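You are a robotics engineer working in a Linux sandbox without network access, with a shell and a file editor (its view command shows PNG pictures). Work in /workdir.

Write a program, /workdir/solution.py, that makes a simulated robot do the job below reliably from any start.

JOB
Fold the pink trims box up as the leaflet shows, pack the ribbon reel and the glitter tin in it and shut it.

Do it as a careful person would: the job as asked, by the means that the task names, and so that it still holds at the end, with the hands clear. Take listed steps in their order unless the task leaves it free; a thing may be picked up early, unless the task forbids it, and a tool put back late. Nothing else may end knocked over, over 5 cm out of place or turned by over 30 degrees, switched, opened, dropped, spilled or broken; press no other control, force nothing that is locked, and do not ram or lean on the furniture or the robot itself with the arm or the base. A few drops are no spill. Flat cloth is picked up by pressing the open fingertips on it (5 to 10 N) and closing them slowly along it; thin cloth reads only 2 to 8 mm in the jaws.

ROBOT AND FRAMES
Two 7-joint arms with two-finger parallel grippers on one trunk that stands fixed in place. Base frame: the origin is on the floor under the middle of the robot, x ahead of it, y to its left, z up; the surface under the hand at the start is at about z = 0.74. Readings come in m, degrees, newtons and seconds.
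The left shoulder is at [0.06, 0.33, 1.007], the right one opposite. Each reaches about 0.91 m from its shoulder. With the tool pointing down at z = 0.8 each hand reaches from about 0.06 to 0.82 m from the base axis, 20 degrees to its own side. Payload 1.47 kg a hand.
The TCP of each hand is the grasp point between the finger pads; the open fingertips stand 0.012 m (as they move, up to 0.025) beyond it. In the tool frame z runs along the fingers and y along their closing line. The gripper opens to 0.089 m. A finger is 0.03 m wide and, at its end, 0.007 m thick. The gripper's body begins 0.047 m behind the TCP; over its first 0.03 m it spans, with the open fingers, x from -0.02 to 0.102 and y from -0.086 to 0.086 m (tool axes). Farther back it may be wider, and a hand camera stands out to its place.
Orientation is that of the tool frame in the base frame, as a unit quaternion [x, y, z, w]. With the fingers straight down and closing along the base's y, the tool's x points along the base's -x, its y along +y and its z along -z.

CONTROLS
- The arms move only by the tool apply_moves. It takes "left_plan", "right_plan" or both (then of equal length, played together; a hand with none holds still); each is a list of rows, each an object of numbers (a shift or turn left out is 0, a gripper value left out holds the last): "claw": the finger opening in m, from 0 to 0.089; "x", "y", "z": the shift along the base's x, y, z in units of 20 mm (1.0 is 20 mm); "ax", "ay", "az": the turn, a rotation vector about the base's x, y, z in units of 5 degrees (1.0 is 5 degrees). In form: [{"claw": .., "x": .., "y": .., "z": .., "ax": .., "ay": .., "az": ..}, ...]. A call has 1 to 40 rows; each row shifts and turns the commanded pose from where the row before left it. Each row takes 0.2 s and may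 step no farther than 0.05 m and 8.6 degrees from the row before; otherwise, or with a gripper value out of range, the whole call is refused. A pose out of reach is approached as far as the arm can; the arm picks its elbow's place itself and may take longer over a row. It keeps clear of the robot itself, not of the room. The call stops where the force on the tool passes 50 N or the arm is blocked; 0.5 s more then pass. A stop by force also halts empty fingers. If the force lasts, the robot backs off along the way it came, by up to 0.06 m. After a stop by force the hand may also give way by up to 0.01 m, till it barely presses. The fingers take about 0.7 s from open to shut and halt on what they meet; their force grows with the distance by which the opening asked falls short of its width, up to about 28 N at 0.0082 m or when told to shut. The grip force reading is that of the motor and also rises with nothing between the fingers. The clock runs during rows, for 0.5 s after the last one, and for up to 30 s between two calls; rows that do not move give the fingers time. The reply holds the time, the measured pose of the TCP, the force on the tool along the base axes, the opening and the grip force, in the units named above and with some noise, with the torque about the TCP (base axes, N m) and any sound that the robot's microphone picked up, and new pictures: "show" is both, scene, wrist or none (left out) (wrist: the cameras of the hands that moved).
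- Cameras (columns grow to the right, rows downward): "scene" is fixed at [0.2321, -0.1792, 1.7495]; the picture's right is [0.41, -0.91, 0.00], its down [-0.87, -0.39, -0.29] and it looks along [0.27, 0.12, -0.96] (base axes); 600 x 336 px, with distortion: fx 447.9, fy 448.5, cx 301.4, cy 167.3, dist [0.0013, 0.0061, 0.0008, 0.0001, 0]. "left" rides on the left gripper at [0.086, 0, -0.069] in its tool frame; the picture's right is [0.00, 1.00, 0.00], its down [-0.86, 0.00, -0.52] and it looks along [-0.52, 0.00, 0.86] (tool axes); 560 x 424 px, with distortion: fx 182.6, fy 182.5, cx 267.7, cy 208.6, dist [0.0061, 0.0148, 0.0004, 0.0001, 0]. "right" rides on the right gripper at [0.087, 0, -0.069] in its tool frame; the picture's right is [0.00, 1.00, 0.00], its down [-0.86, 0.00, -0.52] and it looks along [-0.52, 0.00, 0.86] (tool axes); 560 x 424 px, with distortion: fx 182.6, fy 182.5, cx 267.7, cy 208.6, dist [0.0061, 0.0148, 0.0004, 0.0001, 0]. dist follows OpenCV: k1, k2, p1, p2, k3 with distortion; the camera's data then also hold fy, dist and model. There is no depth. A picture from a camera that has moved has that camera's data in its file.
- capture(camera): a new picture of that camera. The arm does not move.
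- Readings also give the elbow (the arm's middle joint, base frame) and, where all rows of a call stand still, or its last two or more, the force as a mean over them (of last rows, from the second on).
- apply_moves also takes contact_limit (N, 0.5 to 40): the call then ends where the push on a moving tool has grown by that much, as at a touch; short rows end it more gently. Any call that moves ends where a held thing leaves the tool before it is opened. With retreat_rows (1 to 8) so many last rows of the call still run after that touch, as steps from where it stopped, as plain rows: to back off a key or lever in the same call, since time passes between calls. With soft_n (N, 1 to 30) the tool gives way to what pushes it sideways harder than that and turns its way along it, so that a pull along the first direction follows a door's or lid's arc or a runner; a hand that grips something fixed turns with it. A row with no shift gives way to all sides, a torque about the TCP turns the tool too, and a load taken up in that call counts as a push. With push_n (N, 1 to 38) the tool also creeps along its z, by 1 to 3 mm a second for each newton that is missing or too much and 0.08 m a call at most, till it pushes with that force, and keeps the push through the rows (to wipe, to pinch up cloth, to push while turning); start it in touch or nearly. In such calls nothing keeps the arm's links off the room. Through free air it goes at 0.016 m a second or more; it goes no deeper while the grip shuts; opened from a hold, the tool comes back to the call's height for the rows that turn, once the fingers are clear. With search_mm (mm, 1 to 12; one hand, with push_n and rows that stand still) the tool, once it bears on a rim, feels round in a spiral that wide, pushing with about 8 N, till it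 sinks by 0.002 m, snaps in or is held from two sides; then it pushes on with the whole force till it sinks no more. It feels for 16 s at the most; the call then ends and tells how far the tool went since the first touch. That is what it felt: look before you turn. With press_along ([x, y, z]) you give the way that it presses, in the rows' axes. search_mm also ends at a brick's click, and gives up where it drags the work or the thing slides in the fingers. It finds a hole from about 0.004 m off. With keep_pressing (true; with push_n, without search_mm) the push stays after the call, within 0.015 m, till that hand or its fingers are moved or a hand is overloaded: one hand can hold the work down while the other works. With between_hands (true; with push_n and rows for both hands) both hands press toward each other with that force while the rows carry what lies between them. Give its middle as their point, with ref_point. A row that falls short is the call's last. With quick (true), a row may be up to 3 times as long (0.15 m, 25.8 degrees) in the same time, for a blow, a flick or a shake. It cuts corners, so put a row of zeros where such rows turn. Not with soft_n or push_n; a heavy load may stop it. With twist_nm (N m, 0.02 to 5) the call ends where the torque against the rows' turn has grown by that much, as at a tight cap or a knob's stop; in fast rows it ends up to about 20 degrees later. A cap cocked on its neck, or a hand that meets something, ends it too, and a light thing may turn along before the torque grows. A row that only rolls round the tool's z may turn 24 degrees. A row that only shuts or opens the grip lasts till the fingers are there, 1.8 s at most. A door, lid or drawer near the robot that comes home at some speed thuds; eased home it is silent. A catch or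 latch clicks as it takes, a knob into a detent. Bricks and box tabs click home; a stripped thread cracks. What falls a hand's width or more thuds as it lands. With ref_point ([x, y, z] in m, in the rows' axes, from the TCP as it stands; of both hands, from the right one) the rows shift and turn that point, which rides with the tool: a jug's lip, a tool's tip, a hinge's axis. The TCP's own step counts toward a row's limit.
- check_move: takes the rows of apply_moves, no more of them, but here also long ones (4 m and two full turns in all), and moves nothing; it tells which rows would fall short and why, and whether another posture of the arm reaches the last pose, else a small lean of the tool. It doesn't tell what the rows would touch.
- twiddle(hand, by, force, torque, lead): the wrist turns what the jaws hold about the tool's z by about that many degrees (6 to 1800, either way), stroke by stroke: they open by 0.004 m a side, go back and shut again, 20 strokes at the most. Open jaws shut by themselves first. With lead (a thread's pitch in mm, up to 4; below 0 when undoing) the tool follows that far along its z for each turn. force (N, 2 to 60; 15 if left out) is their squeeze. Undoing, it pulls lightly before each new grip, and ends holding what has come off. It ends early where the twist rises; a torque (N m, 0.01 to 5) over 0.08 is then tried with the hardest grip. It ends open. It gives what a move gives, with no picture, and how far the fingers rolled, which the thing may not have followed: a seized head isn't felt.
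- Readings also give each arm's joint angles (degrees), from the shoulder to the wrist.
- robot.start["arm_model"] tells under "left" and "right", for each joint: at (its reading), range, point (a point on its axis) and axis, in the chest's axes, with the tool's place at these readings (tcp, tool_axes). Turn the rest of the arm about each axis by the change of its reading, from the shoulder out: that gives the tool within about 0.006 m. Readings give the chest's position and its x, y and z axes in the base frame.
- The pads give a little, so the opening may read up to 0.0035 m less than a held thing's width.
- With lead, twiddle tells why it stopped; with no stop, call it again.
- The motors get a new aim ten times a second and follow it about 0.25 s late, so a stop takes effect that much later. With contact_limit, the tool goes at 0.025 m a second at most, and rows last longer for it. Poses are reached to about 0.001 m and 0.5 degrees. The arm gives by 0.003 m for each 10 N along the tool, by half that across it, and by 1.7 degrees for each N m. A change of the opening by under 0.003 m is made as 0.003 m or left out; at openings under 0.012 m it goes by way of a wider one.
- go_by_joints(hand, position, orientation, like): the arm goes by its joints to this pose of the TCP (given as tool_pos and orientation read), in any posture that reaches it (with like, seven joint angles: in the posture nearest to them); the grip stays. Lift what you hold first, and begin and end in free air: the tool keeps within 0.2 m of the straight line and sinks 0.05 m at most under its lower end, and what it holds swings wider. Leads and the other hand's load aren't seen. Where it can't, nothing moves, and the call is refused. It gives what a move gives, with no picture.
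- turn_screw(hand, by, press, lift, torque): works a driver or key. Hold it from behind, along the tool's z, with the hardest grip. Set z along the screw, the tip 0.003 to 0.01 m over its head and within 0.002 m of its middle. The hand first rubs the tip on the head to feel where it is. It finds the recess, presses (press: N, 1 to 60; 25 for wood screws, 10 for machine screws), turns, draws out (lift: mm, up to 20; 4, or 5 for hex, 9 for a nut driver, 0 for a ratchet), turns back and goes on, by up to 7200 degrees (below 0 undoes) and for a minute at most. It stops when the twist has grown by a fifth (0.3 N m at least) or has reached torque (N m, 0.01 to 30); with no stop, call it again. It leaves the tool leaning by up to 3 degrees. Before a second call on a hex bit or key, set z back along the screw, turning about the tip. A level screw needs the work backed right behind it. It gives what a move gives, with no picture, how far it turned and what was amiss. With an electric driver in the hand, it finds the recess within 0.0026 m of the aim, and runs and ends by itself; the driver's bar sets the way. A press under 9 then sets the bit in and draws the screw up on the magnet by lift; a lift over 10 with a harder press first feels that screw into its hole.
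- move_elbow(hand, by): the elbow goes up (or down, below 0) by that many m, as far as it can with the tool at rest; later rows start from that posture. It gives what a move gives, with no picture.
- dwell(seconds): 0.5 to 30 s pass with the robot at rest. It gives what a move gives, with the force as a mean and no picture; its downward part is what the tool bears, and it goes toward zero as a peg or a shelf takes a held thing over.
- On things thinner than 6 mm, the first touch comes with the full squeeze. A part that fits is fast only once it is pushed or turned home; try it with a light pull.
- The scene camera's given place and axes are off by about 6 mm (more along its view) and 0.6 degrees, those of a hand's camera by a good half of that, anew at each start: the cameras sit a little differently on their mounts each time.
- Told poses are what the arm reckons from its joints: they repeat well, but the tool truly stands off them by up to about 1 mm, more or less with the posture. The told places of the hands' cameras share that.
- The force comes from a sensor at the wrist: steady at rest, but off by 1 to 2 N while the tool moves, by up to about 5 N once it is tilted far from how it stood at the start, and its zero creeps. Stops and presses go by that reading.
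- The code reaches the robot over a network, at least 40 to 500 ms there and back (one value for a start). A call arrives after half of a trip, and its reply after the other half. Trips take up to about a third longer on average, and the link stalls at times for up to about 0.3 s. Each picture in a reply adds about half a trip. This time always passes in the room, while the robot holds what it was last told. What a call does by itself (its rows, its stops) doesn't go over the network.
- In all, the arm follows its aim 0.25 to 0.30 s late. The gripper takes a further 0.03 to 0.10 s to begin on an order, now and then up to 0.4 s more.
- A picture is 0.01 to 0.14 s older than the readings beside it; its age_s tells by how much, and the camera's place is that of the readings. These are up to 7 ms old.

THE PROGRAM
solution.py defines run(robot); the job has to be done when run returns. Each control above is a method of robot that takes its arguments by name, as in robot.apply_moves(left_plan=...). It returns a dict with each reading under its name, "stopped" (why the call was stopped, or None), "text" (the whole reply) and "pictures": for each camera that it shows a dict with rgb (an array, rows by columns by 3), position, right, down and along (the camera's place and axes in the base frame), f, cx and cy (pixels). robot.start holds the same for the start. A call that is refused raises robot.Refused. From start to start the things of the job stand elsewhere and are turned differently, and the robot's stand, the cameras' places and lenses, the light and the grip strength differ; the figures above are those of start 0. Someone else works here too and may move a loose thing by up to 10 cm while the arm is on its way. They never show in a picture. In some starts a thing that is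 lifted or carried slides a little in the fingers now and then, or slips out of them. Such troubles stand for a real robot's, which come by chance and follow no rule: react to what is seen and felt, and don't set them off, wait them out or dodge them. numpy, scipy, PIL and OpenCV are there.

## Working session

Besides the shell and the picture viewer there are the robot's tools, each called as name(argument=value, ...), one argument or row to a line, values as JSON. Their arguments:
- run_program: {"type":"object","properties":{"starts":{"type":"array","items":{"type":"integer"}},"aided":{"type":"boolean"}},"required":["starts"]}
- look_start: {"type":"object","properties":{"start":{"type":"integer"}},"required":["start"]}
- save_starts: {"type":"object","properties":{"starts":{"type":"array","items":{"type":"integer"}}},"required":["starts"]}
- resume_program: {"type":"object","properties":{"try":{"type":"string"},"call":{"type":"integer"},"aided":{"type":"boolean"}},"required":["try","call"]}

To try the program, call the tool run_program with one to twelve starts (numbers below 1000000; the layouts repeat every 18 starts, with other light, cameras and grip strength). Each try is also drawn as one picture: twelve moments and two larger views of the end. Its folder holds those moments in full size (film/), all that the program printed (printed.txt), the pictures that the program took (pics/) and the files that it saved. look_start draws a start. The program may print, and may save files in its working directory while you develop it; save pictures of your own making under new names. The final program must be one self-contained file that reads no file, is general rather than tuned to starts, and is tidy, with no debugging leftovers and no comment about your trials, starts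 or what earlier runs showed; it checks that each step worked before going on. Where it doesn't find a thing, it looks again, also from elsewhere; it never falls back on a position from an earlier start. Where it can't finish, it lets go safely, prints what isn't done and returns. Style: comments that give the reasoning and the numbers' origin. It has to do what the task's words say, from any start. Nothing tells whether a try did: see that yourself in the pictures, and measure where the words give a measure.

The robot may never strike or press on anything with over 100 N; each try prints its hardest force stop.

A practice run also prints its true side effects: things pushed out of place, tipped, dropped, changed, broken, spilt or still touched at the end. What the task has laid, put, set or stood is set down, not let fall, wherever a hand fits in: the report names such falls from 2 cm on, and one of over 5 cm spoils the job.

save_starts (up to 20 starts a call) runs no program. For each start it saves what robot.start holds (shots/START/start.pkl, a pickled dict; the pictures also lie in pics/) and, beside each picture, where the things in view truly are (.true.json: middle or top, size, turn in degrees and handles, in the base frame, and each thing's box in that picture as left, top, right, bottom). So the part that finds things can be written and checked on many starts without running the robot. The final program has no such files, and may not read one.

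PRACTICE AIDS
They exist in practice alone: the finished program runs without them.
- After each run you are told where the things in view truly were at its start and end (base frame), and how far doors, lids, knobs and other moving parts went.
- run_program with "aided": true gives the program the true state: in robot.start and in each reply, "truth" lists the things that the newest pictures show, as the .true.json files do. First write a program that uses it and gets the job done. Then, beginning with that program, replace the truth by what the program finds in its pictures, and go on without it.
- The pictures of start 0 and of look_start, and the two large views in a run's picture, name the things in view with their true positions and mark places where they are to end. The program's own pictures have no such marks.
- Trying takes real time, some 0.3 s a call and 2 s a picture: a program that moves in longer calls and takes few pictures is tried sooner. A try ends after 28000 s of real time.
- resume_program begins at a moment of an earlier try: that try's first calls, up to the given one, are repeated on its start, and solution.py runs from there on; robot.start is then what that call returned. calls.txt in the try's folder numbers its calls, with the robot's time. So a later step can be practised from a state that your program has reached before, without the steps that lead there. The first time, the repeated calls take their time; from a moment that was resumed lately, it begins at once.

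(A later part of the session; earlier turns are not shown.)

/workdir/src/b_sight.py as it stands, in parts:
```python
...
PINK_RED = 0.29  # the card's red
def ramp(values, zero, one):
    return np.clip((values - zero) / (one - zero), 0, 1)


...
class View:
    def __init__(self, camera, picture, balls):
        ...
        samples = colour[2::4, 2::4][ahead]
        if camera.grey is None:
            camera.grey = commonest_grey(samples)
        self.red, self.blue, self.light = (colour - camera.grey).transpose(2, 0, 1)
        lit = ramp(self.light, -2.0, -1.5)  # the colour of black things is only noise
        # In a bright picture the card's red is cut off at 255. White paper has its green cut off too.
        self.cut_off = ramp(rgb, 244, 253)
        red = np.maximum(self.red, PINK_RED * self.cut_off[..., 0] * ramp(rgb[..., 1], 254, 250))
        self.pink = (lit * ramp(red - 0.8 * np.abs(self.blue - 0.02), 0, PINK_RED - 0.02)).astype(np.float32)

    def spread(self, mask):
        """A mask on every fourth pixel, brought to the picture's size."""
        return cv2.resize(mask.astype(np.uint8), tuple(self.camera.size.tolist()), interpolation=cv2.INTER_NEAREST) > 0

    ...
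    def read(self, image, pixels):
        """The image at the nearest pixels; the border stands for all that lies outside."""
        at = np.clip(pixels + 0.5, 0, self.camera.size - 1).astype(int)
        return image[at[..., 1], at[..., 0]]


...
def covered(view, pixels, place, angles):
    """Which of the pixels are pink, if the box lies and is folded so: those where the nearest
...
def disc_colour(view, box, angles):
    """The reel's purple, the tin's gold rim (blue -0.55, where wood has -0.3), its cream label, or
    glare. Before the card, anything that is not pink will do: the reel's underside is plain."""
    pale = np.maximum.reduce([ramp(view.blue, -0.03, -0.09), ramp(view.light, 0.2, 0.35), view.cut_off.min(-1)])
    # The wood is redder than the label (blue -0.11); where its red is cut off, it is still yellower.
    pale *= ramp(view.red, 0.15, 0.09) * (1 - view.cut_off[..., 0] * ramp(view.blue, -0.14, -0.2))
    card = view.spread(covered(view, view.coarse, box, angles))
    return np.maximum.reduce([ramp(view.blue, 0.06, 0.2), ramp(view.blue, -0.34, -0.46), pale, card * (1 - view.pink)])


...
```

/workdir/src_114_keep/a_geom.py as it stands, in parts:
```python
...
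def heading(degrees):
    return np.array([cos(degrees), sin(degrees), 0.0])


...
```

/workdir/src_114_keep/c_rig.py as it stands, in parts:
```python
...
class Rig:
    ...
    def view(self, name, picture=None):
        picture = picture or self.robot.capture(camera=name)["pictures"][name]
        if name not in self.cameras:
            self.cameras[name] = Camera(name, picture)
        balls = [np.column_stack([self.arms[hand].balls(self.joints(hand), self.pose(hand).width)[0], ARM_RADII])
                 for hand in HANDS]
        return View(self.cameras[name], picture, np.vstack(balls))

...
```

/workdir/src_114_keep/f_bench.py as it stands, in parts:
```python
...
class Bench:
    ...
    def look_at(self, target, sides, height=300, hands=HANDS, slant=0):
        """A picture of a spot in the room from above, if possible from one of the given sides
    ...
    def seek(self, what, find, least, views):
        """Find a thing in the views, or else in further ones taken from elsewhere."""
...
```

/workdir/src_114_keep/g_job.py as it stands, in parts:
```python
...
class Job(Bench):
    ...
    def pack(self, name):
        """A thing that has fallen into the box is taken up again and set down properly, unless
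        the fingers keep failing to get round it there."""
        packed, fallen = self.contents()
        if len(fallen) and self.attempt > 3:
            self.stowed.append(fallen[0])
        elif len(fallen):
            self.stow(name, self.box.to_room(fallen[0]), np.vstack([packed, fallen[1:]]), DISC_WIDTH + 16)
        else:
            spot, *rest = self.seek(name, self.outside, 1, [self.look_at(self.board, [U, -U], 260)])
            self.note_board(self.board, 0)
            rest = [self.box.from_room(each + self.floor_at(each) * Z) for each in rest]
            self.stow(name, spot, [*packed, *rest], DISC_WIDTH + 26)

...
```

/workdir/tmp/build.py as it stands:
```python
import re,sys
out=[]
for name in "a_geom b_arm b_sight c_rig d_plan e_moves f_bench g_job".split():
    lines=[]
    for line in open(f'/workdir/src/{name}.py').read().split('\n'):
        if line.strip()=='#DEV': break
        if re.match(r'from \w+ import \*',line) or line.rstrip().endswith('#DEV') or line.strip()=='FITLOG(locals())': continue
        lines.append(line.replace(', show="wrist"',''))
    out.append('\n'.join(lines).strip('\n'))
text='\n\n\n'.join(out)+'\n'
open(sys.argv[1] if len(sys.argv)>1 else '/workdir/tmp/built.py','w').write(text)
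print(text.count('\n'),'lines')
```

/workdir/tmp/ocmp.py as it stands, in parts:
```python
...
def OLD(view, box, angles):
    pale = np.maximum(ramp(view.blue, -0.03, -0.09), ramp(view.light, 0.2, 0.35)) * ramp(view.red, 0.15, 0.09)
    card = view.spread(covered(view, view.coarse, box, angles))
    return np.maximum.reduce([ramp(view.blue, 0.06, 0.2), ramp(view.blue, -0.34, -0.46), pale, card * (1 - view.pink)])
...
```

```bash
cd /workdir; cp src_114_keep/b_sight.py src/b_sight.py; python - <<'E'
p='src/b_sight.py'; s=open(p).read()
old='''        self.pink = (lit * ramp(red - 0.8 * np.abs(self.blue - 0.02), 0, PINK_RED - 0.02)).astype(np.float32)
'''
new=old+'''        # Nor can glare be much lighter than the table there; it shows by its green being cut off.
        self.glare = np.maximum(ramp(self.light, 0.2, 0.35), ramp(rgb[..., 1], 244, 253))
'''
assert old in s; s=s.replace(old,new)
old=s[s.index('    """The reel\'s purple, the tin'):s.index('    card = view.spread(covered(view, view.coarse')]
new='''    """The reel's purple, the tin's gold rim (blue -0.5), its cream label (blue -0.13, red 0.05), or
    glare, but not the wood (blue -0.26, red 0.14). Before the card, anything that is not pink
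    will do: the reel's underside is plain."""
    not_wood = ramp(view.blue, -0.24, -0.18) * ramp(view.red, 0.15, 0.09)
    pale = np.maximum(ramp(view.blue, -0.03, -0.09), view.glare) * not_wood
'''
s=s.replace(old,new); open(p,'w').write(s)
p='src/g_job.py'; s=open(p).read()
old='''            spot, *rest = self.seek(name, self.outside, 1, [self.look_at(self.board, [U, -U], 260)])
'''
new='''            side = heading(60 * self.attempt)  # what misled one attempt is not looked at the same way again
            spot, *rest = self.seek(name, self.outside, 1, [self.look_at(self.board, [side, -side], 260)])
'''
assert old in s; s=s.replace(old,new); open(p,'w').write(s)
E
grep -n "def heading" -A3 src/a_geom.py; grep -n "def until" -A28 src/f_bench.py
cd tmp; timeout 400 python ocmp.py > ocmp.txt; python - <<'E'
import re,ast
rows=[l.split(None,3) for l in open('ocmp.txt')]
tr=[];fa=[];bad=[]
prev=None
for st,n,k,rest in rows:
    new=ast.literal_eval(rest.split('->')[-1].strip()); old=ast.literal_eval(rest.split('->')[0].strip())
    if k=='i':
        if len(new[1])!=len(old[1]): bad.append((st,n,rest))
        continue
    if k=='b': pack=bool(new[1] or old[1])
    if not pack:
        if k=='b': fa.append((max(new[0]),st,n))
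        continue
    m=len(new[1]); tr+=[(s,st,n) for s in new[0][:m]]; fa+=[(s,st,n) for s in new[0][m:]]
    if m!=len(old[1]) or any(int(x[1:])>5 for x in new[1]): bad.append((st,n,rest.strip()))
print(len(tr),sorted(tr)[:8]); print(sorted(fa)[-8:]); print(*bad,sep='\n')
E
```

```text
53:def heading(degrees):
54-    return np.array([cos(degrees), sin(degrees), 0.0])
55-
56-
314:    def until(self, what, done, attempt):
315-        """Make attempts at a step until it is seen to be done."""
316-        self.planner.failed = []
317-        for self.attempt in range(ATTEMPTS):
318-            if done():
319-                return
320-            STEP(self, what)  #DEV
321-            try:
322-                attempt()
323-            except Miss as miss:
324-                print(f"While trying to {what}: {miss}.")
325-                SAY('MISS', miss)  #DEV
326-                self.planner.failed.append(self.planner.latest)
327-            if self.box:
328-                self.survey()
329-        if not done():
330-            raise GiveUp(f"{ATTEMPTS} attempts to {what} failed")
331-
332-#DEV
333-from devlog import *
166 [(0.77, '561', '399_right'), (0.81, '558', '495_right'), (0.83, '552', '404_left'), (0.83, '558', '469_left'), (0.83, '561', '382_left'), (0.84, '558', '420_right'), (0.85, '549', '438_left'), (0.85, '558', '482_left')]
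[(0.49, '549', '391_left'), (0.5, '557', '430_left'), (0.52, '547', '379_left'), (0.53, '544', '394_left'), (0.55, '556', '412_left'), (0.57, '541', '364_left'), (0.57, '559', '390_left'), (0.58, '547', '347_left')]
('550', '413_left', "([0.95, 0.86], ['r0', 'g9']) -> ([0.97, 0.96], ['r0', 'g8'])")
('557', '426_left', "([0.86, 0.27], ['r44']) -> ([0.91, 0.27], ['r44'])")
('557', '430_left', "([0.87, 0.5], ['r44']) -> ([0.93, 0.5], ['r44'])")
('558', '395_left', "([0.78, 0.54], ['r1']) -> ([0.99, 0.9], ['r1', 'g0'])")
('558', '399_left', "([0.79, 0.51], ['r1']) -> ([0.99, 0.94], ['r1', 'g0'])")
('558', '427_left', "([0.61, 0.61], []) -> ([0.99, 0.35], ['g0'])")
('558', '430_left', "([0.59, 0.59], []) -> ([0.91, 0.33], ['g1'])")
('558', '450_left', "([0.61, 0.61], []) -> ([0.99, 0.35], ['g1'])")
('558', '453_left', "([0.55, 0.55], []) -> ([0.9, 0.33], ['g1'])")
('558', '466_left', "([0.52, 0.52], []) -> ([0.99, 0.35], ['g0'])")
('558', '482_left', "([0.74, 0.66], ['r34', 'r30']) -> ([0.85, 0.35], ['g0'])")
('561', '395_left', "([0.89, 0.88], ['r104', 'g1']) -> ([0.9, 0.89], ['r104', 'g2'])")
('561', '399_right', "([0.89, 0.73], ['r108', 'g3']) -> ([0.89, 0.77], ['r108', 'g3'])")
```

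```bash
cd /workdir; python tmp/build.py solution.py; awk 'length>120' solution.py | wc -l; grep -nE "Dev\.|SAY|truth|#DEV|open\(" solution.py; python -c "import solution; print('ok')"; diff tmp/final_114.py solution.py; cp solution.py tmp/final_117.py; cp -r src src_117
```

```text
1905 lines
0
ok
365a366,367
>         # Nor can glare be much lighter than the table there; it shows by its green being cut off.
>         self.glare = np.maximum(ramp(self.light, 0.2, 0.35), ramp(rgb[..., 1], 244, 253))
537,539c539,543
<     """The reel's purple, the tin's gold rim (blue -0.55, where wood has -0.3), its cream label, or
<     glare. Before the card, anything that is not pink will do: the reel's underside is plain."""
<     pale = np.maximum(ramp(view.blue, -0.03, -0.09), ramp(view.light, 0.2, 0.35)) * ramp(view.red, 0.15, 0.09)
---
>     """The reel's purple, the tin's gold rim (blue -0.5), its cream label (blue -0.13, red 0.05), or
>     glare, but not the wood (blue -0.26, red 0.14). Before the card, anything that is not pink
>     will do: the reel's underside is plain."""
>     not_wood = ramp(view.blue, -0.24, -0.18) * ramp(view.red, 0.15, 0.09)
>     pale = np.maximum(ramp(view.blue, -0.03, -0.09), view.glare) * not_wood
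1738c1742,1743
<             spot, *rest = self.seek(name, self.outside, 1, [self.look_at(self.board, [U, -U], 260)])
---
>             side = heading(60 * self.attempt)  # what misled one attempt is not looked at the same way again
>             spot, *rest = self.seek(name, self.outside, 1, [self.look_at(self.board, [side, -side], 260)])
```

run_program(
  starts=[558,562,563,564,565,566,567,568,569,570,571,572],
  aided=false,
)

```text
start 558: the program ran to its end; ended at 1143 s after 454 calls; force stops 0; side effects: none; picture: runs/119_start558/film.png
truly, at the start (base frame, m): pink trims box middle [0.537, -0.191, 0.741], turned 168.0 degrees; ribbon reel middle [0.443, 0.145, 0.755], turned -130.0 degrees; pink trims box inside top [0.536, -0.193, 0.743], turned 168.0 degrees; glitter tin middle [0.512, 0.087, 0.754], turned -130.0 degrees; pink trims box back wall middle [0.516, -0.287, 0.741], turned to -0.0 degrees (shut 90.0, open 0.0); pink trims box lid middle [0.496, -0.378, 0.741], turned to 0.0 degrees (shut 90.0, open 0.0); pink trims box right back ear middle [0.401, -0.261, 0.741], turned to 0.0 degrees (shut 90.0, open 0.0); pink trims box right lid wing middle [0.391, -0.358, 0.741], turned to 0.0 degrees (shut 90.0, open 0.0); pink trims box right side middle [0.421, -0.166, 0.741], turned to -0.0 degrees (shut 90.0, open 0.0); pink trims box lid flap middle [0.477, -0.465, 0.741], turned to 0.0 degrees (shut 90.0, open 0.0); pink trims box left lid wing middle [0.6, -0.404, 0.741], turned to 0.0 degrees (shut 90.0, open 0.0); pink trims box left back ear middle [0.631, -0.312, 0.741], turned to 0.0 degrees (shut 90.0, open 0.0); pink trims box left side middle [0.652, -0.216, 0.741], turned to -0.0 degrees (shut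 90.0, open 0.0); pink trims box front wall middle [0.558, -0.095, 0.741], turned to -0.0 degrees (shut 90.0, open 0.0); ribbon board middle [0.477, 0.116, 0.743], turned -130.0 degrees; pink trims box right front ear middle [0.442, -0.071, 0.741], turned to -0.0 degrees (shut 90.0, open 0.0)
truly, at the end (base frame, m): pink trims box middle [0.489, -0.147, 0.741], turned 180.0 degrees; ribbon board middle [0.477, 0.116, 0.743], turned -130.0 degrees
truly, parts that move: pink trims box back wall turns from 90 (shut) to 0 (open) degrees: -0 at the start, -0.5 to 90.5 on the way, 87.8 at the end; pink trims box lid turns from 90 (shut) to 0 (open) degrees: 0 at the start, -0.1 to 94.5 on the way, 94.4 at the end; pink trims box right back ear turns from 90 (shut) to 0 (open) degrees: 0 at the start, 0 to 158.5 on the way, 89.5 at the end; pink trims box right lid wing turns from 90 (shut) to 0 (open) degrees: 0 at the start, 0 to 172 on the way, 99.1 at the end; pink trims box right side turns from 90 (shut) to 0 (open) degrees: -0 at the start, -0 to 127.5 on the way, 89.7 at the end; pink trims box lid flap turns from 90 (shut) to 0 (open) degrees: 0 at the start, 0 to 128 on the way, 85.4 at the end; pink trims box left lid wing turns from 90 (shut) to 0 (open) degrees: 0 at the start, 0 to 172 on the way, 98.9 at the end; pink trims box left back ear turns from 90 (shut) to 0 (open) degrees: 0 at the start, 0 to 161.1 on the way, 89.5 at the end
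The box is folded, packed and shut.

start 562: the program ran to its end; ended at 1139 s after 474 calls; force stops 0; side effects: none; picture: runs/119_start562/film.png
truly, at the start (base frame, m): pink trims box middle [0.578, -0.284, 0.741], turned 177.0 degrees; ribbon reel middle [0.566, 0.013, 0.755], turned 99.0 degrees; pink trims box inside top [0.578, -0.286, 0.743], turned 177.0 degrees; glitter tin middle [0.477, -0.001, 0.754], turned 99.0 degrees; pink trims box right side middle [0.46, -0.278, 0.741], turned to -0.0 degrees (shut 90.0, open 0.0); ribbon board middle [0.521, 0.006, 0.743], turned 99.0 degrees; pink trims box right front ear middle [0.465, -0.181, 0.741], turned to -0.0 degrees (shut 90.0, open 0.0); pink trims box right back ear middle [0.455, -0.376, 0.741], turned to 0.0 degrees (shut 90.0, open 0.0); pink trims box right lid wing middle [0.461, -0.473, 0.741], turned to 0.0 degrees (shut 90.0, open 0.0); pink trims box front wall middle [0.582, -0.186, 0.741], turned to -0.0 degrees (shut 90.0, open 0.0); pink trims box back wall middle [0.573, -0.382, 0.741], turned to -0.0 degrees (shut 90.0, open 0.0); pink trims box wall top middle [0.584, -0.156, 0.741], turned to -0.0 degrees (shut 90.0, open 0.0); pink trims box inner wall middle [0.585, -0.127, 0.741], turned to -0.0 degrees (shut 90.0, open 0.0); pink trims box lid middle [0.568, -0.475, 0.741], turned to 0.0 degrees (shut 90.0, open 0.0)
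truly, at the end (base frame, m): pink trims box middle [0.533, -0.193, 0.741], turned 179.0 degrees
truly, parts that move: pink trims box right side turns from 90 (shut) to 0 (open) degrees: -0 at the start, -0 to 129.7 on the way, 89.7 at the end; pink trims box right front ear turns from 90 (shut) to 0 (open) degrees: -0 at the start, -0 to 138.6 on the way, 89.6 at the end; pink trims box right back ear turns from 90 (shut) to 0 (open) degrees: 0 at the start, 0 to 159.4 on the way, 90.8 at the end; pink trims box right lid wing turns from 90 (shut) to 0 (open) degrees: 0 at the start, 0 to 172 on the way, 98.8 at the end; pink trims box front wall turns from 90 (shut) to 0 (open) degrees: -0 at the start, -0 to 90.4 on the way, 89.5 at the end; pink trims box back wall turns from 90 (shut) to 0 (open) degrees: -0 at the start, -0.3 to 90.6 on the way, 87.9 at the end; pink trims box wall top turns from 90 (shut) to 0 (open) degrees: -0 at the start, -0 to 98.3 on the way, 82.3 at the end; pink trims box inner wall turns from 90 (shut) to 0 (open) degrees: -0 at the start, -0 to 108.9 on the way, 96.9 at the end
The box is folded, packed and shut.

start 563: the program ran to its end; ended at 1095 s after 437 calls; force stops 0; side effects: none; picture: runs/119_start563/film.png
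truly, at the start (base frame, m): pink trims box middle [0.46, -0.197, 0.741], turned -34.0 degrees; ribbon reel middle [0.433, 0.257, 0.755], turned -150.0 degrees; pink trims box inside top [0.461, -0.196, 0.743], turned -34.0 degrees; glitter tin middle [0.478, 0.179, 0.754], turned -150.0 degrees; ribbon board middle [0.456, 0.218, 0.743], turned -150.0 degrees; pink trims box back wall middle [0.515, -0.116, 0.741], turned to -0.0 degrees (shut 90.0, open 0.0); pink trims box left side middle [0.362, -0.131, 0.741], turned to -0.0 degrees (shut 90.0, open 0.0); pink trims box left back ear middle [0.417, -0.05, 0.741], turned to 0.0 degrees (shut 90.0, open 0.0); pink trims box front wall middle [0.405, -0.278, 0.741], turned to -0.0 degrees (shut 90.0, open 0.0); pink trims box left front ear middle [0.308, -0.212, 0.741], turned to -0.0 degrees (shut 90.0, open 0.0); pink trims box lid middle [0.567, -0.039, 0.741], turned to 0.0 degrees (shut 90.0, open 0.0); pink trims box left lid wing middle [0.48, 0.024, 0.741], turned to 0.0 degrees (shut 90.0, open 0.0); pink trims box right side middle [0.558, -0.263, 0.741], turned to -0.0 degrees (shut 90.0, open 0.0); pink trims box wall top middle [0.388, -0.303, 0.741], turned to -0.0 degrees (shut 90.0, open 0.0); pink trims box right back ear middle [0.613, -0.182, 0.741], turned to 0.0 degrees (shut 90.0, open 0.0); pink trims box inner wall middle [0.372, -0.328, 0.741], turned to 0.0 degrees (shut 90.0, open 0.0)
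truly, at the end (base frame, m): pink trims box middle [0.456, -0.11, 0.741], turned -39.0 degrees; ribbon board middle [0.456, 0.218, 0.743], turned -150.0 degrees
truly, parts that move: pink trims box back wall turns from 90 (shut) to 0 (open) degrees: -0 at the start, -0.3 to 90.6 on the way, 87.9 at the end; pink trims box left side turns from 90 (shut) to 0 (open) degrees: -0 at the start, -0 to 125.4 on the way, 89.7 at the end; pink trims box left back ear turns from 90 (shut) to 0 (open) degrees: 0 at the start, 0 to 160.9 on the way, 91.4 at the end; pink trims box front wall turns from 90 (shut) to 0 (open) degrees: -0 at the start, -0 to 89.9 on the way, 89.5 at the end; pink trims box left front ear turns from 90 (shut) to 0 (open) degrees: -0 at the start, -0 to 135.4 on the way, 89.6 at the end; pink trims box lid turns from 90 (shut) to 0 (open) degrees: 0 at the start, -0.1 to 93.5 on the way, 93.5 at the end; pink trims box left lid wing turns from 90 (shut) to 0 (open) degrees: 0 at the start, 0 to 172 on the way, 98.8 at the end; pink trims box right side turns from 90 (shut) to 0 (open) degrees: -0 at the start, -0 to 128.9 on the way, 89.7 at the end
The box is folded, packed and shut.

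start 564: the program ran to its end; ended at 988 s after 453 calls; force stops 0; side effects: none; picture: runs/119_start564/film.png
truly, at the start (base frame, m): pink trims box middle [0.525, -0.113, 0.741], turned -157.0 degrees; ribbon reel middle [0.597, 0.185, 0.755], turned 18.0 degrees; pink trims box inside top [0.525, -0.115, 0.743], turned -157.0 degrees; glitter tin middle [0.569, 0.271, 0.754], turned 18.0 degrees; pink trims box right side middle [0.416, -0.159, 0.741], turned to -0.0 degrees (shut 90.0, open 0.0); pink trims box right front ear middle [0.378, -0.069, 0.741], turned to -0.0 degrees (shut 90.0, open 0.0); pink trims box front wall middle [0.487, -0.023, 0.741], turned to -0.0 degrees (shut 90.0, open 0.0); pink trims box right back ear middle [0.454, -0.249, 0.741], turned to 0.0 degrees (shut 90.0, open 0.0); pink trims box wall top middle [0.475, 0.005, 0.741], turned to -0.0 degrees (shut 90.0, open 0.0); pink trims box back wall middle [0.563, -0.204, 0.741], turned to -0.0 degrees (shut 90.0, open 0.0); pink trims box inner wall middle [0.464, 0.032, 0.741], turned to -0.0 degrees (shut 90.0, open 0.0); pink trims box left side middle [0.634, -0.068, 0.741], turned to -0.0 degrees (shut 90.0, open 0.0); pink trims box left front ear middle [0.596, 0.022, 0.741], turned to -0.0 degrees (shut 90.0, open 0.0); pink trims box right lid wing middle [0.501, -0.334, 0.741], turned to 0.0 degrees (shut 90.0, open 0.0); pink trims box lid middle [0.599, -0.29, 0.741], turned to 0.0 degrees (shut 90.0, open 0.0); pink trims box left back ear middle [0.671, -0.158, 0.741], turned to 0.0 degrees (shut 90.0, open 0.0)
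truly, at the end (base frame, m): pink trims box middle [0.527, -0.057, 0.741], turned 179.0 degrees; ribbon board middle [0.583, 0.228, 0.743], turned 18.0 degrees; pink trims box wall top middle [0.528, 0.012, 0.795], turned to 83.7 degrees (shut 90.0, open 0.0)
truly, parts that move: pink trims box right side turns from 90 (shut) to 0 (open) degrees: -0 at the start, -0 to 128.8 on the way, 89.7 at the end; pink trims box right front ear turns from 90 (shut) to 0 (open) degrees: -0 at the start, -0 to 140.8 on the way, 89.6 at the end; pink trims box front wall turns from 90 (shut) to 0 (open) degrees: -0 at the start, -0 to 90.3 on the way, 89.5 at the end; pink trims box right back ear turns from 90 (shut) to 0 (open) degrees: 0 at the start, 0 to 161.8 on the way, 90 at the end; pink trims box wall top turns from 90 (shut) to 0 (open) degrees: -0 at the start, -0 to 97.8 on the way, 83.7 at the end; pink trims box back wall turns from 90 (shut) to 0 (open) degrees: -0 at the start, -0.3 to 90.5 on the way, 87.8 at the end; pink trims box inner wall turns from 90 (shut) to 0 (open) degrees: -0 at the start, -0 to 109.2 on the way, 95.5 at the end; pink trims box left side turns from 90 (shut) to 0 (open) degrees: -0 at the start, -0 to 130.6 on the way, 89.7 at the end
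The box is folded, packed and shut.

start 565: the program ran to its end; ended at 1083 s after 428 calls; force stops 0; side effects: none; picture: runs/119_start565/film.png
truly, at the start (base frame, m): pink trims box middle [0.526, -0.184, 0.741], turned -178.0 degrees; ribbon reel middle [0.478, 0.13, 0.755], turned 138.0 degrees; pink trims box inside top [0.526, -0.186, 0.743], turned -178.0 degrees; glitter tin middle [0.418, 0.063, 0.754], turned 138.0 degrees; pink trims box right back ear middle [0.412, -0.286, 0.741], turned to 0.0 degrees (shut 90.0, open 0.0); pink trims box right lid wing middle [0.426, -0.382, 0.741], turned to 0.0 degrees (shut 90.0, open 0.0); pink trims box back wall middle [0.53, -0.282, 0.741], turned to -0.0 degrees (shut 90.0, open 0.0); pink trims box lid middle [0.533, -0.375, 0.741], turned to 0.0 degrees (shut 90.0, open 0.0); ribbon board middle [0.448, 0.096, 0.743], turned 138.0 degrees; pink trims box right side middle [0.408, -0.188, 0.741], turned to -0.0 degrees (shut 90.0, open 0.0); pink trims box lid flap middle [0.536, -0.463, 0.741], turned to 0.0 degrees (shut 90.0, open 0.0); pink trims box left lid wing middle [0.64, -0.374, 0.741], turned to 0.0 degrees (shut 90.0, open 0.0); pink trims box left back ear middle [0.648, -0.277, 0.741], turned to 0.0 degrees (shut 90.0, open 0.0); pink trims box left side middle [0.644, -0.18, 0.741], turned to -0.0 degrees (shut 90.0, open 0.0); pink trims box inner wall middle [0.521, -0.027, 0.741], turned to -0.0 degrees (shut 90.0, open 0.0); pink trims box right front ear middle [0.405, -0.091, 0.741], turned to -0.0 degrees (shut 90.0, open 0.0)
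truly, at the end (base frame, m): pink trims box middle [0.467, -0.177, 0.741], turned 180.0 degrees; ribbon reel middle [0.43, -0.174, 0.752], turned 138.0 degrees; pink trims box inside top [0.467, -0.179, 0.743], turned 180.0 degrees; glitter tin middle [0.504, -0.176, 0.751], turned 138.0 degrees; ribbon board middle [0.448, 0.096, 0.743], turned 138.0 degrees; pink trims box right back ear middle [0.404, -0.245, 0.768], turned to 90.0 degrees (shut 90.0, open 0.0); pink trims box back wall middle [0.467, -0.25, 0.768], turned to 87.8 degrees (shut 90.0, open 0.0)
truly, parts that move: pink trims box right back ear turns from 90 (shut) to 0 (open) degrees: 0 at the start, 0 to 160.5 on the way, 90 at the end; pink trims box right lid wing turns from 90 (shut) to 0 (open) degrees: 0 at the start, 0 to 172 on the way, 99 at the end; pink trims box back wall turns from 90 (shut) to 0 (open) degrees: -0 at the start, -0.2 to 90.6 on the way, 87.8 at the end; pink trims box lid turns from 90 (shut) to 0 (open) degrees: 0 at the start, -0.1 to 94.4 on the way, 94.4 at the end; pink trims box right side turns from 90 (shut) to 0 (open) degrees: -0 at the start, -0 to 126.2 on the way, 89.7 at the end; pink trims box lid flap turns from 90 (shut) to 0 (open) degrees: 0 at the start, 0 to 129.5 on the way, 85.4 at the end; pink trims box left lid wing turns from 90 (shut) to 0 (open) degrees: 0 at the start, 0 to 172 on the way, 98.9 at the end; pink trims box left back ear turns from 90 (shut) to 0 (open) degrees: 0 at the start, 0 to 159.7 on the way, 90 at the end
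The box is folded, packed and shut.

start 566: the program ran to its end; ended at 1104 s after 449 calls; force stops 0; side effects: none; picture: runs/119_start566/film.png
truly, at the start (base frame, m): pink trims box middle [0.345, -0.152, 0.741], turned 174.0 degrees; ribbon reel middle [0.324, 0.138, 0.755], turned 4.0 degrees; pink trims box inside top [0.345, -0.153, 0.743], turned 174.0 degrees; glitter tin middle [0.319, 0.228, 0.754], turned 4.0 degrees; trims box leaflet middle [0.724, -0.166, 0.873], turned -101.0 degrees; pink trims box left back ear middle [0.452, -0.261, 0.741], turned to 0.0 degrees (shut 90.0, open 0.0); pink trims box left side middle [0.463, -0.164, 0.741], turned to -0.0 degrees (shut 90.0, open 0.0); pink trims box left lid wing middle [0.43, -0.356, 0.741], turned to 0.0 degrees (shut 90.0, open 0.0); ribbon board middle [0.322, 0.183, 0.743], turned 4.0 degrees; pink trims box left front ear middle [0.473, -0.067, 0.741], turned to -0.0 degrees (shut 90.0, open 0.0); pink trims box back wall middle [0.334, -0.249, 0.741], turned to -0.0 degrees (shut 90.0, open 0.0); pink trims box lid middle [0.324, -0.342, 0.741], turned to 0.0 degrees (shut 90.0, open 0.0); pink trims box inner wall middle [0.362, 0.005, 0.741], turned to -0.0 degrees (shut 90.0, open 0.0); pink trims box front wall middle [0.356, -0.054, 0.741], turned to -0.0 degrees (shut 90.0, open 0.0); pink trims box lid flap middle [0.315, -0.43, 0.741], turned to 0.0 degrees (shut 90.0, open 0.0); pink trims box wall top middle [0.359, -0.024, 0.741], turned to -0.0 degrees (shut 90.0, open 0.0)
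truly, at the end (base frame, m): ribbon board middle [0.322, 0.183, 0.743], turned 4.0 degrees; pink trims box wall top middle [0.441, 0.061, 0.795], turned to 84.4 degrees (shut 90.0, open 0.0); pink trims box front wall middle [0.441, 0.064, 0.768], turned to 89.5 degrees (shut 90.0, open 0.0); pink trims box inner wall middle [0.441, 0.057, 0.769], turned to 94.8 degrees (shut 90.0, open 0.0); pink trims box right side middle [0.348, -0.007, 0.768], turned to 89.7 degrees (shut 90.0, open 0.0); pink trims box right lid wing middle [0.356, -0.011, 0.772], turned to 98.7 degrees (shut 90.0, open 0.0); pink trims box lid middle [0.44, -0.015, 0.792], turned to 94.5 degrees (shut 90.0, open 0.0)
truly, parts that move: pink trims box left back ear turns from 90 (shut) to 0 (open) degrees: 0 at the start, 0 to 160.9 on the way, 89.8 at the end; pink trims box left side turns from 90 (shut) to 0 (open) degrees: -0 at the start, -0 to 131 on the way, 89.7 at the end; pink trims box left lid wing turns from 90 (shut) to 0 (open) degrees: 0 at the start, 0 to 172 on the way, 98.9 at the end; pink trims box left front ear turns from 90 (shut) to 0 (open) degrees: -0 at the start, -0 to 136.7 on the way, 89.6 at the end; pink trims box back wall turns from 90 (shut) to 0 (open) degrees: -0 at the start, -0.4 to 90.5 on the way, 87.8 at the end; pink trims box lid turns from 90 (shut) to 0 (open) degrees: 0 at the start, -0.1 to 94.5 on the way, 94.5 at the end; pink trims box inner wall turns from 90 (shut) to 0 (open) degrees: -0 at the start, -0 to 108.5 on the way, 94.8 at the end; pink trims box front wall turns from 90 (shut) to 0 (open) degrees: -0 at the start, -0 to 90.2 on the way, 89.5 at the end
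The box is folded, packed and shut.

start 567: the program ran to its end; ended at 1290 s after 500 calls; force stops 0; side effects: none; picture: runs/119_start567/film.png
truly, at the start (base frame, m): pink trims box middle [0.664, -0.196, 0.741], turned 168.0 degrees; ribbon reel middle [0.541, 0.086, 0.755], turned 130.0 degrees; pink trims box inside top [0.663, -0.198, 0.743], turned 168.0 degrees; glitter tin middle [0.472, 0.028, 0.754], turned 130.0 degrees; ribbon board middle [0.507, 0.057, 0.743], turned 130.0 degrees; pink trims box right back ear middle [0.528, -0.267, 0.741], turned to 0.0 degrees (shut 90.0, open 0.0); pink trims box right lid wing middle [0.518, -0.364, 0.741], turned to 0.0 degrees (shut 90.0, open 0.0); pink trims box right side middle [0.548, -0.171, 0.741], turned to -0.0 degrees (shut 90.0, open 0.0); pink trims box right front ear middle [0.569, -0.076, 0.741], turned to -0.0 degrees (shut 90.0, open 0.0); pink trims box back wall middle [0.643, -0.292, 0.741], turned to -0.0 degrees (shut 90.0, open 0.0); pink trims box lid middle [0.624, -0.383, 0.741], turned to 0.0 degrees (shut 90.0, open 0.0); pink trims box lid flap middle [0.605, -0.47, 0.741], turned to 0.0 degrees (shut 90.0, open 0.0)
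truly, at the end (base frame, m): pink trims box middle [0.52, -0.167, 0.741], turned 179.0 degrees; ribbon board middle [0.507, 0.057, 0.743], turned 130.0 degrees
truly, parts that move: pink trims box right back ear turns from 90 (shut) to 0 (open) degrees: 0 at the start, 0 to 161.7 on the way, 91.5 at the end; pink trims box right lid wing turns from 90 (shut) to 0 (open) degrees: 0 at the start, 0 to 172 on the way, 99 at the end; pink trims box right side turns from 90 (shut) to 0 (open) degrees: -0 at the start, -0 to 126.6 on the way, 89.6 at the end; pink trims box right front ear turns from 90 (shut) to 0 (open) degrees: -0 at the start, -0 to 135.7 on the way, 89.6 at the end; pink trims box back wall turns from 90 (shut) to 0 (open) degrees: -0 at the start, -0.3 to 90.6 on the way, 87.8 at the end; pink trims box lid turns from 90 (shut) to 0 (open) degrees: 0 at the start, -0.1 to 92.6 on the way, 92.6 at the end; pink trims box lid flap turns from 90 (shut) to 0 (open) degrees: 0 at the start, 0 to 130.8 on the way, 87.2 at the end; pink trims box front wall turns from 90 (shut) to 0 (open) degrees: -0 at the start, -0 to 90.4 on the way, 89.5 at the end
The box is folded, packed and shut.

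start 568: the program ran to its end; ended at 1047 s after 464 calls; force stops 0; side effects: none; picture: runs/119_start568/film.png
truly, at the start (base frame, m): pink trims box middle [0.507, -0.191, 0.741], turned -161.0 degrees; ribbon reel middle [0.436, 0.077, 0.755], turned -39.0 degrees; pink trims box inside top [0.508, -0.193, 0.743], turned -161.0 degrees; glitter tin middle [0.493, 0.147, 0.754], turned -39.0 degrees; ribbon board middle [0.465, 0.112, 0.743], turned -39.0 degrees; pink trims box inner wall middle [0.455, -0.042, 0.741], turned to -0.0 degrees (shut 90.0, open 0.0); pink trims box wall top middle [0.465, -0.07, 0.741], turned to -0.0 degrees (shut 90.0, open 0.0); pink trims box right side middle [0.395, -0.23, 0.741], turned to -0.0 degrees (shut 90.0, open 0.0); pink trims box front wall middle [0.475, -0.098, 0.741], turned to -0.0 degrees (shut 90.0, open 0.0); pink trims box left front ear middle [0.587, -0.06, 0.741], turned to -0.0 degrees (shut 90.0, open 0.0); pink trims box right front ear middle [0.364, -0.138, 0.741], turned to -0.0 degrees (shut 90.0, open 0.0); pink trims box right back ear middle [0.427, -0.322, 0.741], turned to 0.0 degrees (shut 90.0, open 0.0); pink trims box back wall middle [0.539, -0.284, 0.741], turned to -0.0 degrees (shut 90.0, open 0.0); pink trims box right lid wing middle [0.469, -0.41, 0.741], turned to 0.0 degrees (shut 90.0, open 0.0); pink trims box lid middle [0.569, -0.372, 0.741], turned to 0.0 degrees (shut 90.0, open 0.0); pink trims box left side middle [0.619, -0.153, 0.741], turned to -0.0 degrees (shut 90.0, open 0.0)
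truly, at the end (base frame, m): pink trims box middle [0.487, -0.123, 0.741], turned -180.0 degrees; ribbon board middle [0.465, 0.112, 0.743], turned -39.0 degrees
truly, parts that move: pink trims box inner wall turns from 90 (shut) to 0 (open) degrees: -0 at the start, -0 to 108.6 on the way, 96.8 at the end; pink trims box wall top turns from 90 (shut) to 0 (open) degrees: -0 at the start, -0 to 98 on the way, 82.4 at the end; pink trims box right side turns from 90 (shut) to 0 (open) degrees: -0 at the start, -0 to 130.1 on the way, 89.6 at the end; pink trims box front wall turns from 90 (shut) to 0 (open) degrees: -0 at the start, -0 to 90 on the way, 89.5 at the end; pink trims box left front ear turns from 90 (shut) to 0 (open) degrees: -0 at the start, -0 to 137.1 on the way, 89.6 at the end; pink trims box right front ear turns from 90 (shut) to 0 (open) degrees: -0 at the start, -0 to 137.5 on the way, 89.6 at the end; pink trims box right back ear turns from 90 (shut) to 0 (open) degrees: 0 at the start, 0 to 161.2 on the way, 90.3 at the end; pink trims box back wall turns from 90 (shut) to 0 (open) degrees: -0 at the start, -0.3 to 90.5 on the way, 87.8 at the end
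The box is folded, packed and shut.

start 569: the program ran to its end; ended at 1211 s after 569 calls; force stops 0; side effects: none; picture: runs/119_start569/film.png
truly, at the start (base frame, m): pink trims box middle [0.605, -0.119, 0.741], turned -169.0 degrees; ribbon reel middle [0.497, 0.221, 0.755], turned -174.0 degrees; pink trims box inside top [0.605, -0.12, 0.743], turned -169.0 degrees; glitter tin middle [0.506, 0.131, 0.754], turned -174.0 degrees; pink trims box lid middle [0.643, -0.306, 0.741], turned to 0.0 degrees (shut 90.0, open 0.0); pink trims box back wall middle [0.624, -0.215, 0.741], turned to -0.0 degrees (shut 90.0, open 0.0); pink trims box right lid wing middle [0.538, -0.33, 0.741], turned to 0.0 degrees (shut 90.0, open 0.0); pink trims box right back ear middle [0.509, -0.238, 0.741], turned to 0.0 degrees (shut 90.0, open 0.0); pink trims box lid flap middle [0.66, -0.393, 0.741], turned to 0.0 degrees (shut 90.0, open 0.0); pink trims box left lid wing middle [0.748, -0.288, 0.741], turned to 0.0 degrees (shut 90.0, open 0.0); pink trims box left back ear middle [0.74, -0.191, 0.741], turned to 0.0 degrees (shut 90.0, open 0.0); pink trims box right side middle [0.489, -0.142, 0.741], turned to -0.0 degrees (shut 90.0, open 0.0); pink trims box left side middle [0.721, -0.095, 0.741], turned to -0.0 degrees (shut 90.0, open 0.0); ribbon board middle [0.501, 0.176, 0.743], turned -174.0 degrees; pink trims box front wall middle [0.586, -0.022, 0.741], turned to -0.0 degrees (shut 90.0, open 0.0); pink trims box right front ear middle [0.47, -0.046, 0.741], turned to -0.0 degrees (shut 90.0, open 0.0)
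truly, at the end (base frame, m): ribbon board middle [0.501, 0.176, 0.743], turned -174.0 degrees
truly, parts that move: pink trims box lid turns from 90 (shut) to 0 (open) degrees: 0 at the start, -0.1 to 93.6 on the way, 93.5 at the end; pink trims box back wall turns from 90 (shut) to 0 (open) degrees: -0 at the start, -0.3 to 90.5 on the way, 87.8 at the end; pink trims box right lid wing turns from 90 (shut) to 0 (open) degrees: 0 at the start, 0 to 172 on the way, 98.2 at the end; pink trims box right back ear turns from 90 (shut) to 0 (open) degrees: 0 at the start, 0 to 158.7 on the way, 89.8 at the end; pink trims box lid flap turns from 90 (shut) to 0 (open) degrees: 0 at the start, 0 to 128.2 on the way, 86.3 at the end; pink trims box left lid wing turns from 90 (shut) to 0 (open) degrees: 0 at the start, 0 to 172 on the way, 97.9 at the end; pink trims box left back ear turns from 90 (shut) to 0 (open) degrees: 0 at the start, 0 to 161.6 on the way, 89.9 at the end; pink trims box right side turns from 90 (shut) to 0 (open) degrees: -0 at the start, -0 to 127.4 on the way, 89.5 at the end
While trying to fold up the left side: the finger found no edge to lift.
While trying to fold up the left side: the finger found no edge to lift.
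While trying to fold up the left side: the finger found no edge to lift.
The box is folded, packed and shut.

start 570: the program ran to its end; ended at 1220 s after 449 calls; force stops 0; side effects: none; picture: runs/119_start570/film.png
truly, at the start (base frame, m): pink trims box middle [0.426, -0.142, 0.741], turned 175.0 degrees; ribbon reel middle [0.437, 0.113, 0.755], turned -11.0 degrees; pink trims box inside top [0.426, -0.144, 0.743], turned 175.0 degrees; glitter tin middle [0.454, 0.202, 0.754], turned -11.0 degrees; ribbon board middle [0.445, 0.158, 0.743], turned -11.0 degrees; pink trims box back wall middle [0.418, -0.24, 0.741], turned to -0.0 degrees (shut 90.0, open 0.0); pink trims box inner wall middle [0.439, 0.015, 0.741], turned to 0.0 degrees (shut 90.0, open 0.0); pink trims box left side middle [0.544, -0.152, 0.741], turned to -0.0 degrees (shut 90.0, open 0.0); pink trims box right side middle [0.308, -0.133, 0.741], turned to -0.0 degrees (shut 90.0, open 0.0); pink trims box front wall middle [0.434, -0.044, 0.741], turned to -0.0 degrees (shut 90.0, open 0.0); pink trims box left back ear middle [0.536, -0.249, 0.741], turned to 0.0 degrees (shut 90.0, open 0.0); pink trims box wall top middle [0.437, -0.015, 0.741], turned to -0.0 degrees (shut 90.0, open 0.0); pink trims box right back ear middle [0.3, -0.23, 0.741], turned to 0.0 degrees (shut 90.0, open 0.0); pink trims box lid middle [0.41, -0.333, 0.741], turned to 0.0 degrees (shut 90.0, open 0.0); pink trims box left front ear middle [0.552, -0.055, 0.741], turned to -0.0 degrees (shut 90.0, open 0.0); trims box leaflet middle [0.712, -0.208, 0.873], turned -104.0 degrees
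truly, at the end (base frame, m): pink trims box middle [0.426, -0.16, 0.741], turned 179.0 degrees; ribbon reel middle [0.39, -0.157, 0.752], turned -11.0 degrees; pink trims box inside top [0.426, -0.161, 0.743], turned 179.0 degrees; glitter tin middle [0.461, -0.16, 0.751], turned -10.0 degrees; pink trims box right back ear middle [0.362, -0.226, 0.768], turned to 90.1 degrees (shut 90.0, open 0.0); pink trims box back wall middle [0.425, -0.232, 0.768], turned to 87.8 degrees (shut 90.0, open 0.0)
truly, parts that move: pink trims box back wall turns from 90 (shut) to 0 (open) degrees: -0 at the start, -0.2 to 90.6 on the way, 87.8 at the end; pink trims box inner wall turns from 90 (shut) to 0 (open) degrees: 0 at the start, 0 to 109.2 on the way, 95.5 at the end; pink trims box left side turns from 90 (shut) to 0 (open) degrees: -0 at the start, -0 to 130.6 on the way, 89.7 at the end; pink trims box right side turns from 90 (shut) to 0 (open) degrees: -0 at the start, -0 to 127.4 on the way, 89.7 at the end; pink trims box front wall turns from 90 (shut) to 0 (open) degrees: -0 at the start, -0 to 90.5 on the way, 89.5 at the end; pink trims box left back ear turns from 90 (shut) to 0 (open) degrees: 0 at the start, 0 to 161.2 on the way, 90.1 at the end; pink trims box wall top turns from 90 (shut) to 0 (open) degrees: -0 at the start, -0 to 98 on the way, 83.6 at the end; pink trims box right back ear turns from 90 (shut) to 0 (open) degrees: 0 at the start, 0 to 158.3 on the way, 90.1 at the end
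The box is folded, packed and shut.

start 571: the program ran to its end; ended at 1036 s after 460 calls; force stops 0; side effects: none; picture: runs/119_start571/film.png
truly, at the start (base frame, m): pink trims box middle [0.448, -0.21, 0.741], turned 174.0 degrees; ribbon reel middle [0.542, 0.099, 0.755], turned 43.0 degrees; pink trims box inside top [0.448, -0.212, 0.743], turned 174.0 degrees; glitter tin middle [0.48, 0.165, 0.754], turned 43.0 degrees; pink trims box back wall middle [0.437, -0.308, 0.741], turned to -0.0 degrees (shut 90.0, open 0.0); pink trims box lid middle [0.427, -0.4, 0.741], turned to 0.0 degrees (shut 90.0, open 0.0); pink trims box left back ear middle [0.554, -0.32, 0.741], turned to 0.0 degrees (shut 90.0, open 0.0); pink trims box left lid wing middle [0.532, -0.415, 0.741], turned to 0.0 degrees (shut 90.0, open 0.0); ribbon board middle [0.511, 0.132, 0.743], turned 43.0 degrees; pink trims box right back ear middle [0.32, -0.293, 0.741], turned to 0.0 degrees (shut 90.0, open 0.0); pink trims box right lid wing middle [0.32, -0.391, 0.741], turned to 0.0 degrees (shut 90.0, open 0.0); pink trims box lid flap middle [0.417, -0.488, 0.741], turned to 0.0 degrees (shut 90.0, open 0.0); pink trims box left side middle [0.566, -0.223, 0.741], turned to -0.0 degrees (shut 90.0, open 0.0); pink trims box right side middle [0.331, -0.197, 0.741], turned to -0.0 degrees (shut 90.0, open 0.0); pink trims box inner wall middle [0.466, -0.053, 0.741], turned to 0.0 degrees (shut 90.0, open 0.0); pink trims box wall top middle [0.463, -0.083, 0.741], turned to -0.0 degrees (shut 90.0, open 0.0)
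truly, at the end (base frame, m): pink trims box middle [0.423, -0.042, 0.742], turned 159.0 degrees; ribbon reel middle [0.474, 0.028, 0.766], turned -18.0 degrees; pink trims box inside top [0.422, -0.044, 0.743], turned 159.0 degrees; glitter tin middle [0.48, 0.165, 0.754], turned 43.0 degrees; pink trims box lid flap middle [0.327, -0.286, 0.763], turned to 76.9 degrees (shut 90.0, open 0.0); ribbon board middle [0.511, 0.132, 0.743], turned 43.0 degrees; pink trims box wall top middle [0.448, 0.022, 0.795], turned to 83.9 degrees (shut 90.0, open 0.0); pink trims box front wall middle [0.449, 0.025, 0.768], turned to 89.5 degrees (shut 90.0, open 0.0); pink trims box right side middle [0.337, -0.008, 0.768], turned to 89.5 degrees (shut 90.0, open 0.0); pink trims box inner wall middle [0.446, 0.018, 0.769], turned to 95.3 degrees (shut 90.0, open 0.0); pink trims box left lid wing middle [0.43, -0.254, 0.761], turned to 98.8 degrees (shut 90.0, open 0.0); pink trims box right lid wing middle [0.273, -0.192, 0.761], turned to 98.8 degrees (shut 90.0, open 0.0); pink trims box lid middle [0.353, -0.22, 0.742], turned to -0.0 degrees (shut 90.0, open 0.0)
truly, parts that move: pink trims box back wall turns from 90 (shut) to 0 (open) degrees: -0 at the start, -0.5 to 0.1 on the way, 0 at the end; pink trims box lid turns from 90 (shut) to 0 (open) degrees: 0 at the start, -0.1 to 0.2 on the way, -0 at the end; pink trims box left back ear turns from 90 (shut) to 0 (open) degrees: 0 at the start, 0 to 161.5 on the way, 93.3 at the end; pink trims box left lid wing turns from 90 (shut) to 0 (open) degrees: 0 at the start, 0 to 172 on the way, 98.8 at the end; pink trims box right back ear turns from 90 (shut) to 0 (open) degrees: 0 at the start, 0 to 155.5 on the way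, 89.4 at the end; pink trims box right lid wing turns from 90 (shut) to 0 (open) degrees: 0 at the start, 0 to 172 on the way, 98.8 at the end; pink trims box lid flap turns from 90 (shut) to 0 (open) degrees: 0 at the start, 0 to 130.2 on the way, 76.9 at the end; pink trims box left side turns from 90 (shut) to 0 (open) degrees: -0 at the start, -0 to 129.9 on the way, 88.9 at the end
While trying to fold up a side: the box is not where it was.
While trying to pack the ribbon reel: the left hand was stopped: stopped in row 8 (left hand): the held thing left the tool; the commanded pose is now the measured one.
While trying to pack the ribbon reel: the fingers did not close on the ribbon reel.
While trying to pack the ribbon reel: the ribbon reel is not where it was.
While trying to pack the ribbon reel: the fingers did not close on the ribbon reel.
While trying to pack the ribbon reel: the ribbon reel is not where it was.
While trying to pack the ribbon reel: the fingers did not close on the ribbon reel.
Stopped: 6 attempts to pack the ribbon reel failed. Not done: pack the ribbon reel; pack the glitter tin; shut the lid.

start 572: the program ran to its end; ended at 1158 s after 452 calls; force stops 0; side effects: none; picture: runs/119_start572/film.png
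truly, at the start (base frame, m): pink trims box middle [0.48, -0.197, 0.741], turned -141.0 degrees; ribbon reel middle [0.492, 0.206, 0.755], turned -147.0 degrees; pink trims box inside top [0.481, -0.199, 0.743], turned -141.0 degrees; glitter tin middle [0.541, 0.131, 0.754], turned -147.0 degrees; pink trims box right back ear middle [0.451, -0.347, 0.741], turned to 0.0 degrees (shut 90.0, open 0.0); pink trims box back wall middle [0.542, -0.273, 0.741], turned to -0.0 degrees (shut 90.0, open 0.0); pink trims box right side middle [0.389, -0.272, 0.741], turned to 0.0 degrees (shut 90.0, open 0.0); pink trims box right lid wing middle [0.52, -0.416, 0.741], turned to 0.0 degrees (shut 90.0, open 0.0); pink trims box lid middle [0.601, -0.345, 0.741], turned to 0.0 degrees (shut 90.0, open 0.0); ribbon board middle [0.517, 0.168, 0.743], turned -147.0 degrees; pink trims box right front ear middle [0.327, -0.196, 0.741], turned to -0.0 degrees (shut 90.0, open 0.0); pink trims box front wall middle [0.418, -0.121, 0.741], turned to -0.0 degrees (shut 90.0, open 0.0); pink trims box left back ear middle [0.633, -0.198, 0.741], turned to 0.0 degrees (shut 90.0, open 0.0); pink trims box left side middle [0.572, -0.123, 0.741], turned to -0.0 degrees (shut 90.0, open 0.0); pink trims box wall top middle [0.399, -0.098, 0.741], turned to -0.0 degrees (shut 90.0, open 0.0); pink trims box left lid wing middle [0.686, -0.28, 0.741], turned to 0.0 degrees (shut 90.0, open 0.0)
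truly, at the end (base frame, m): ribbon board middle [0.517, 0.168, 0.743], turned -147.0 degrees; pink trims box wall top middle [0.485, 0.029, 0.795], turned to 82.8 degrees (shut 90.0, open 0.0); pink trims box front wall middle [0.485, 0.033, 0.768], turned to 89.5 degrees (shut 90.0, open 0.0); pink trims box inner wall middle [0.484, 0.026, 0.769], turned to 96.4 degrees (shut 90.0, open 0.0)
truly, parts that move: pink trims box right back ear turns from 90 (shut) to 0 (open) degrees: 0 at the start, 0 to 157.7 on the way, 89.5 at the end; pink trims box back wall turns from 90 (shut) to 0 (open) degrees: -0 at the start, -0.1 to 90.5 on the way, 87.8 at the end; pink trims box right side turns from 90 (shut) to 0 (open) degrees: 0 at the start, 0 to 128 on the way, 89.6 at the end; pink trims box right lid wing turns from 90 (shut) to 0 (open) degrees: 0 at the start, 0 to 172 on the way, 99.2 at the end; pink trims box lid turns from 90 (shut) to 0 (open) degrees: 0 at the start, -0.1 to 94.2 on the way, 94.2 at the end; pink trims box right front ear turns from 90 (shut) to 0 (open) degrees: -0 at the start, -0 to 137.5 on the way, 89.6 at the end; pink trims box front wall turns from 90 (shut) to 0 (open) degrees: -0 at the start, -0 to 90.4 on the way, 89.5 at the end; pink trims box left back ear turns from 90 (shut) to 0 (open) degrees: 0 at the start, 0 to 162.1 on the way, 89.5 at the end
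The box is folded, packed and shut.
```

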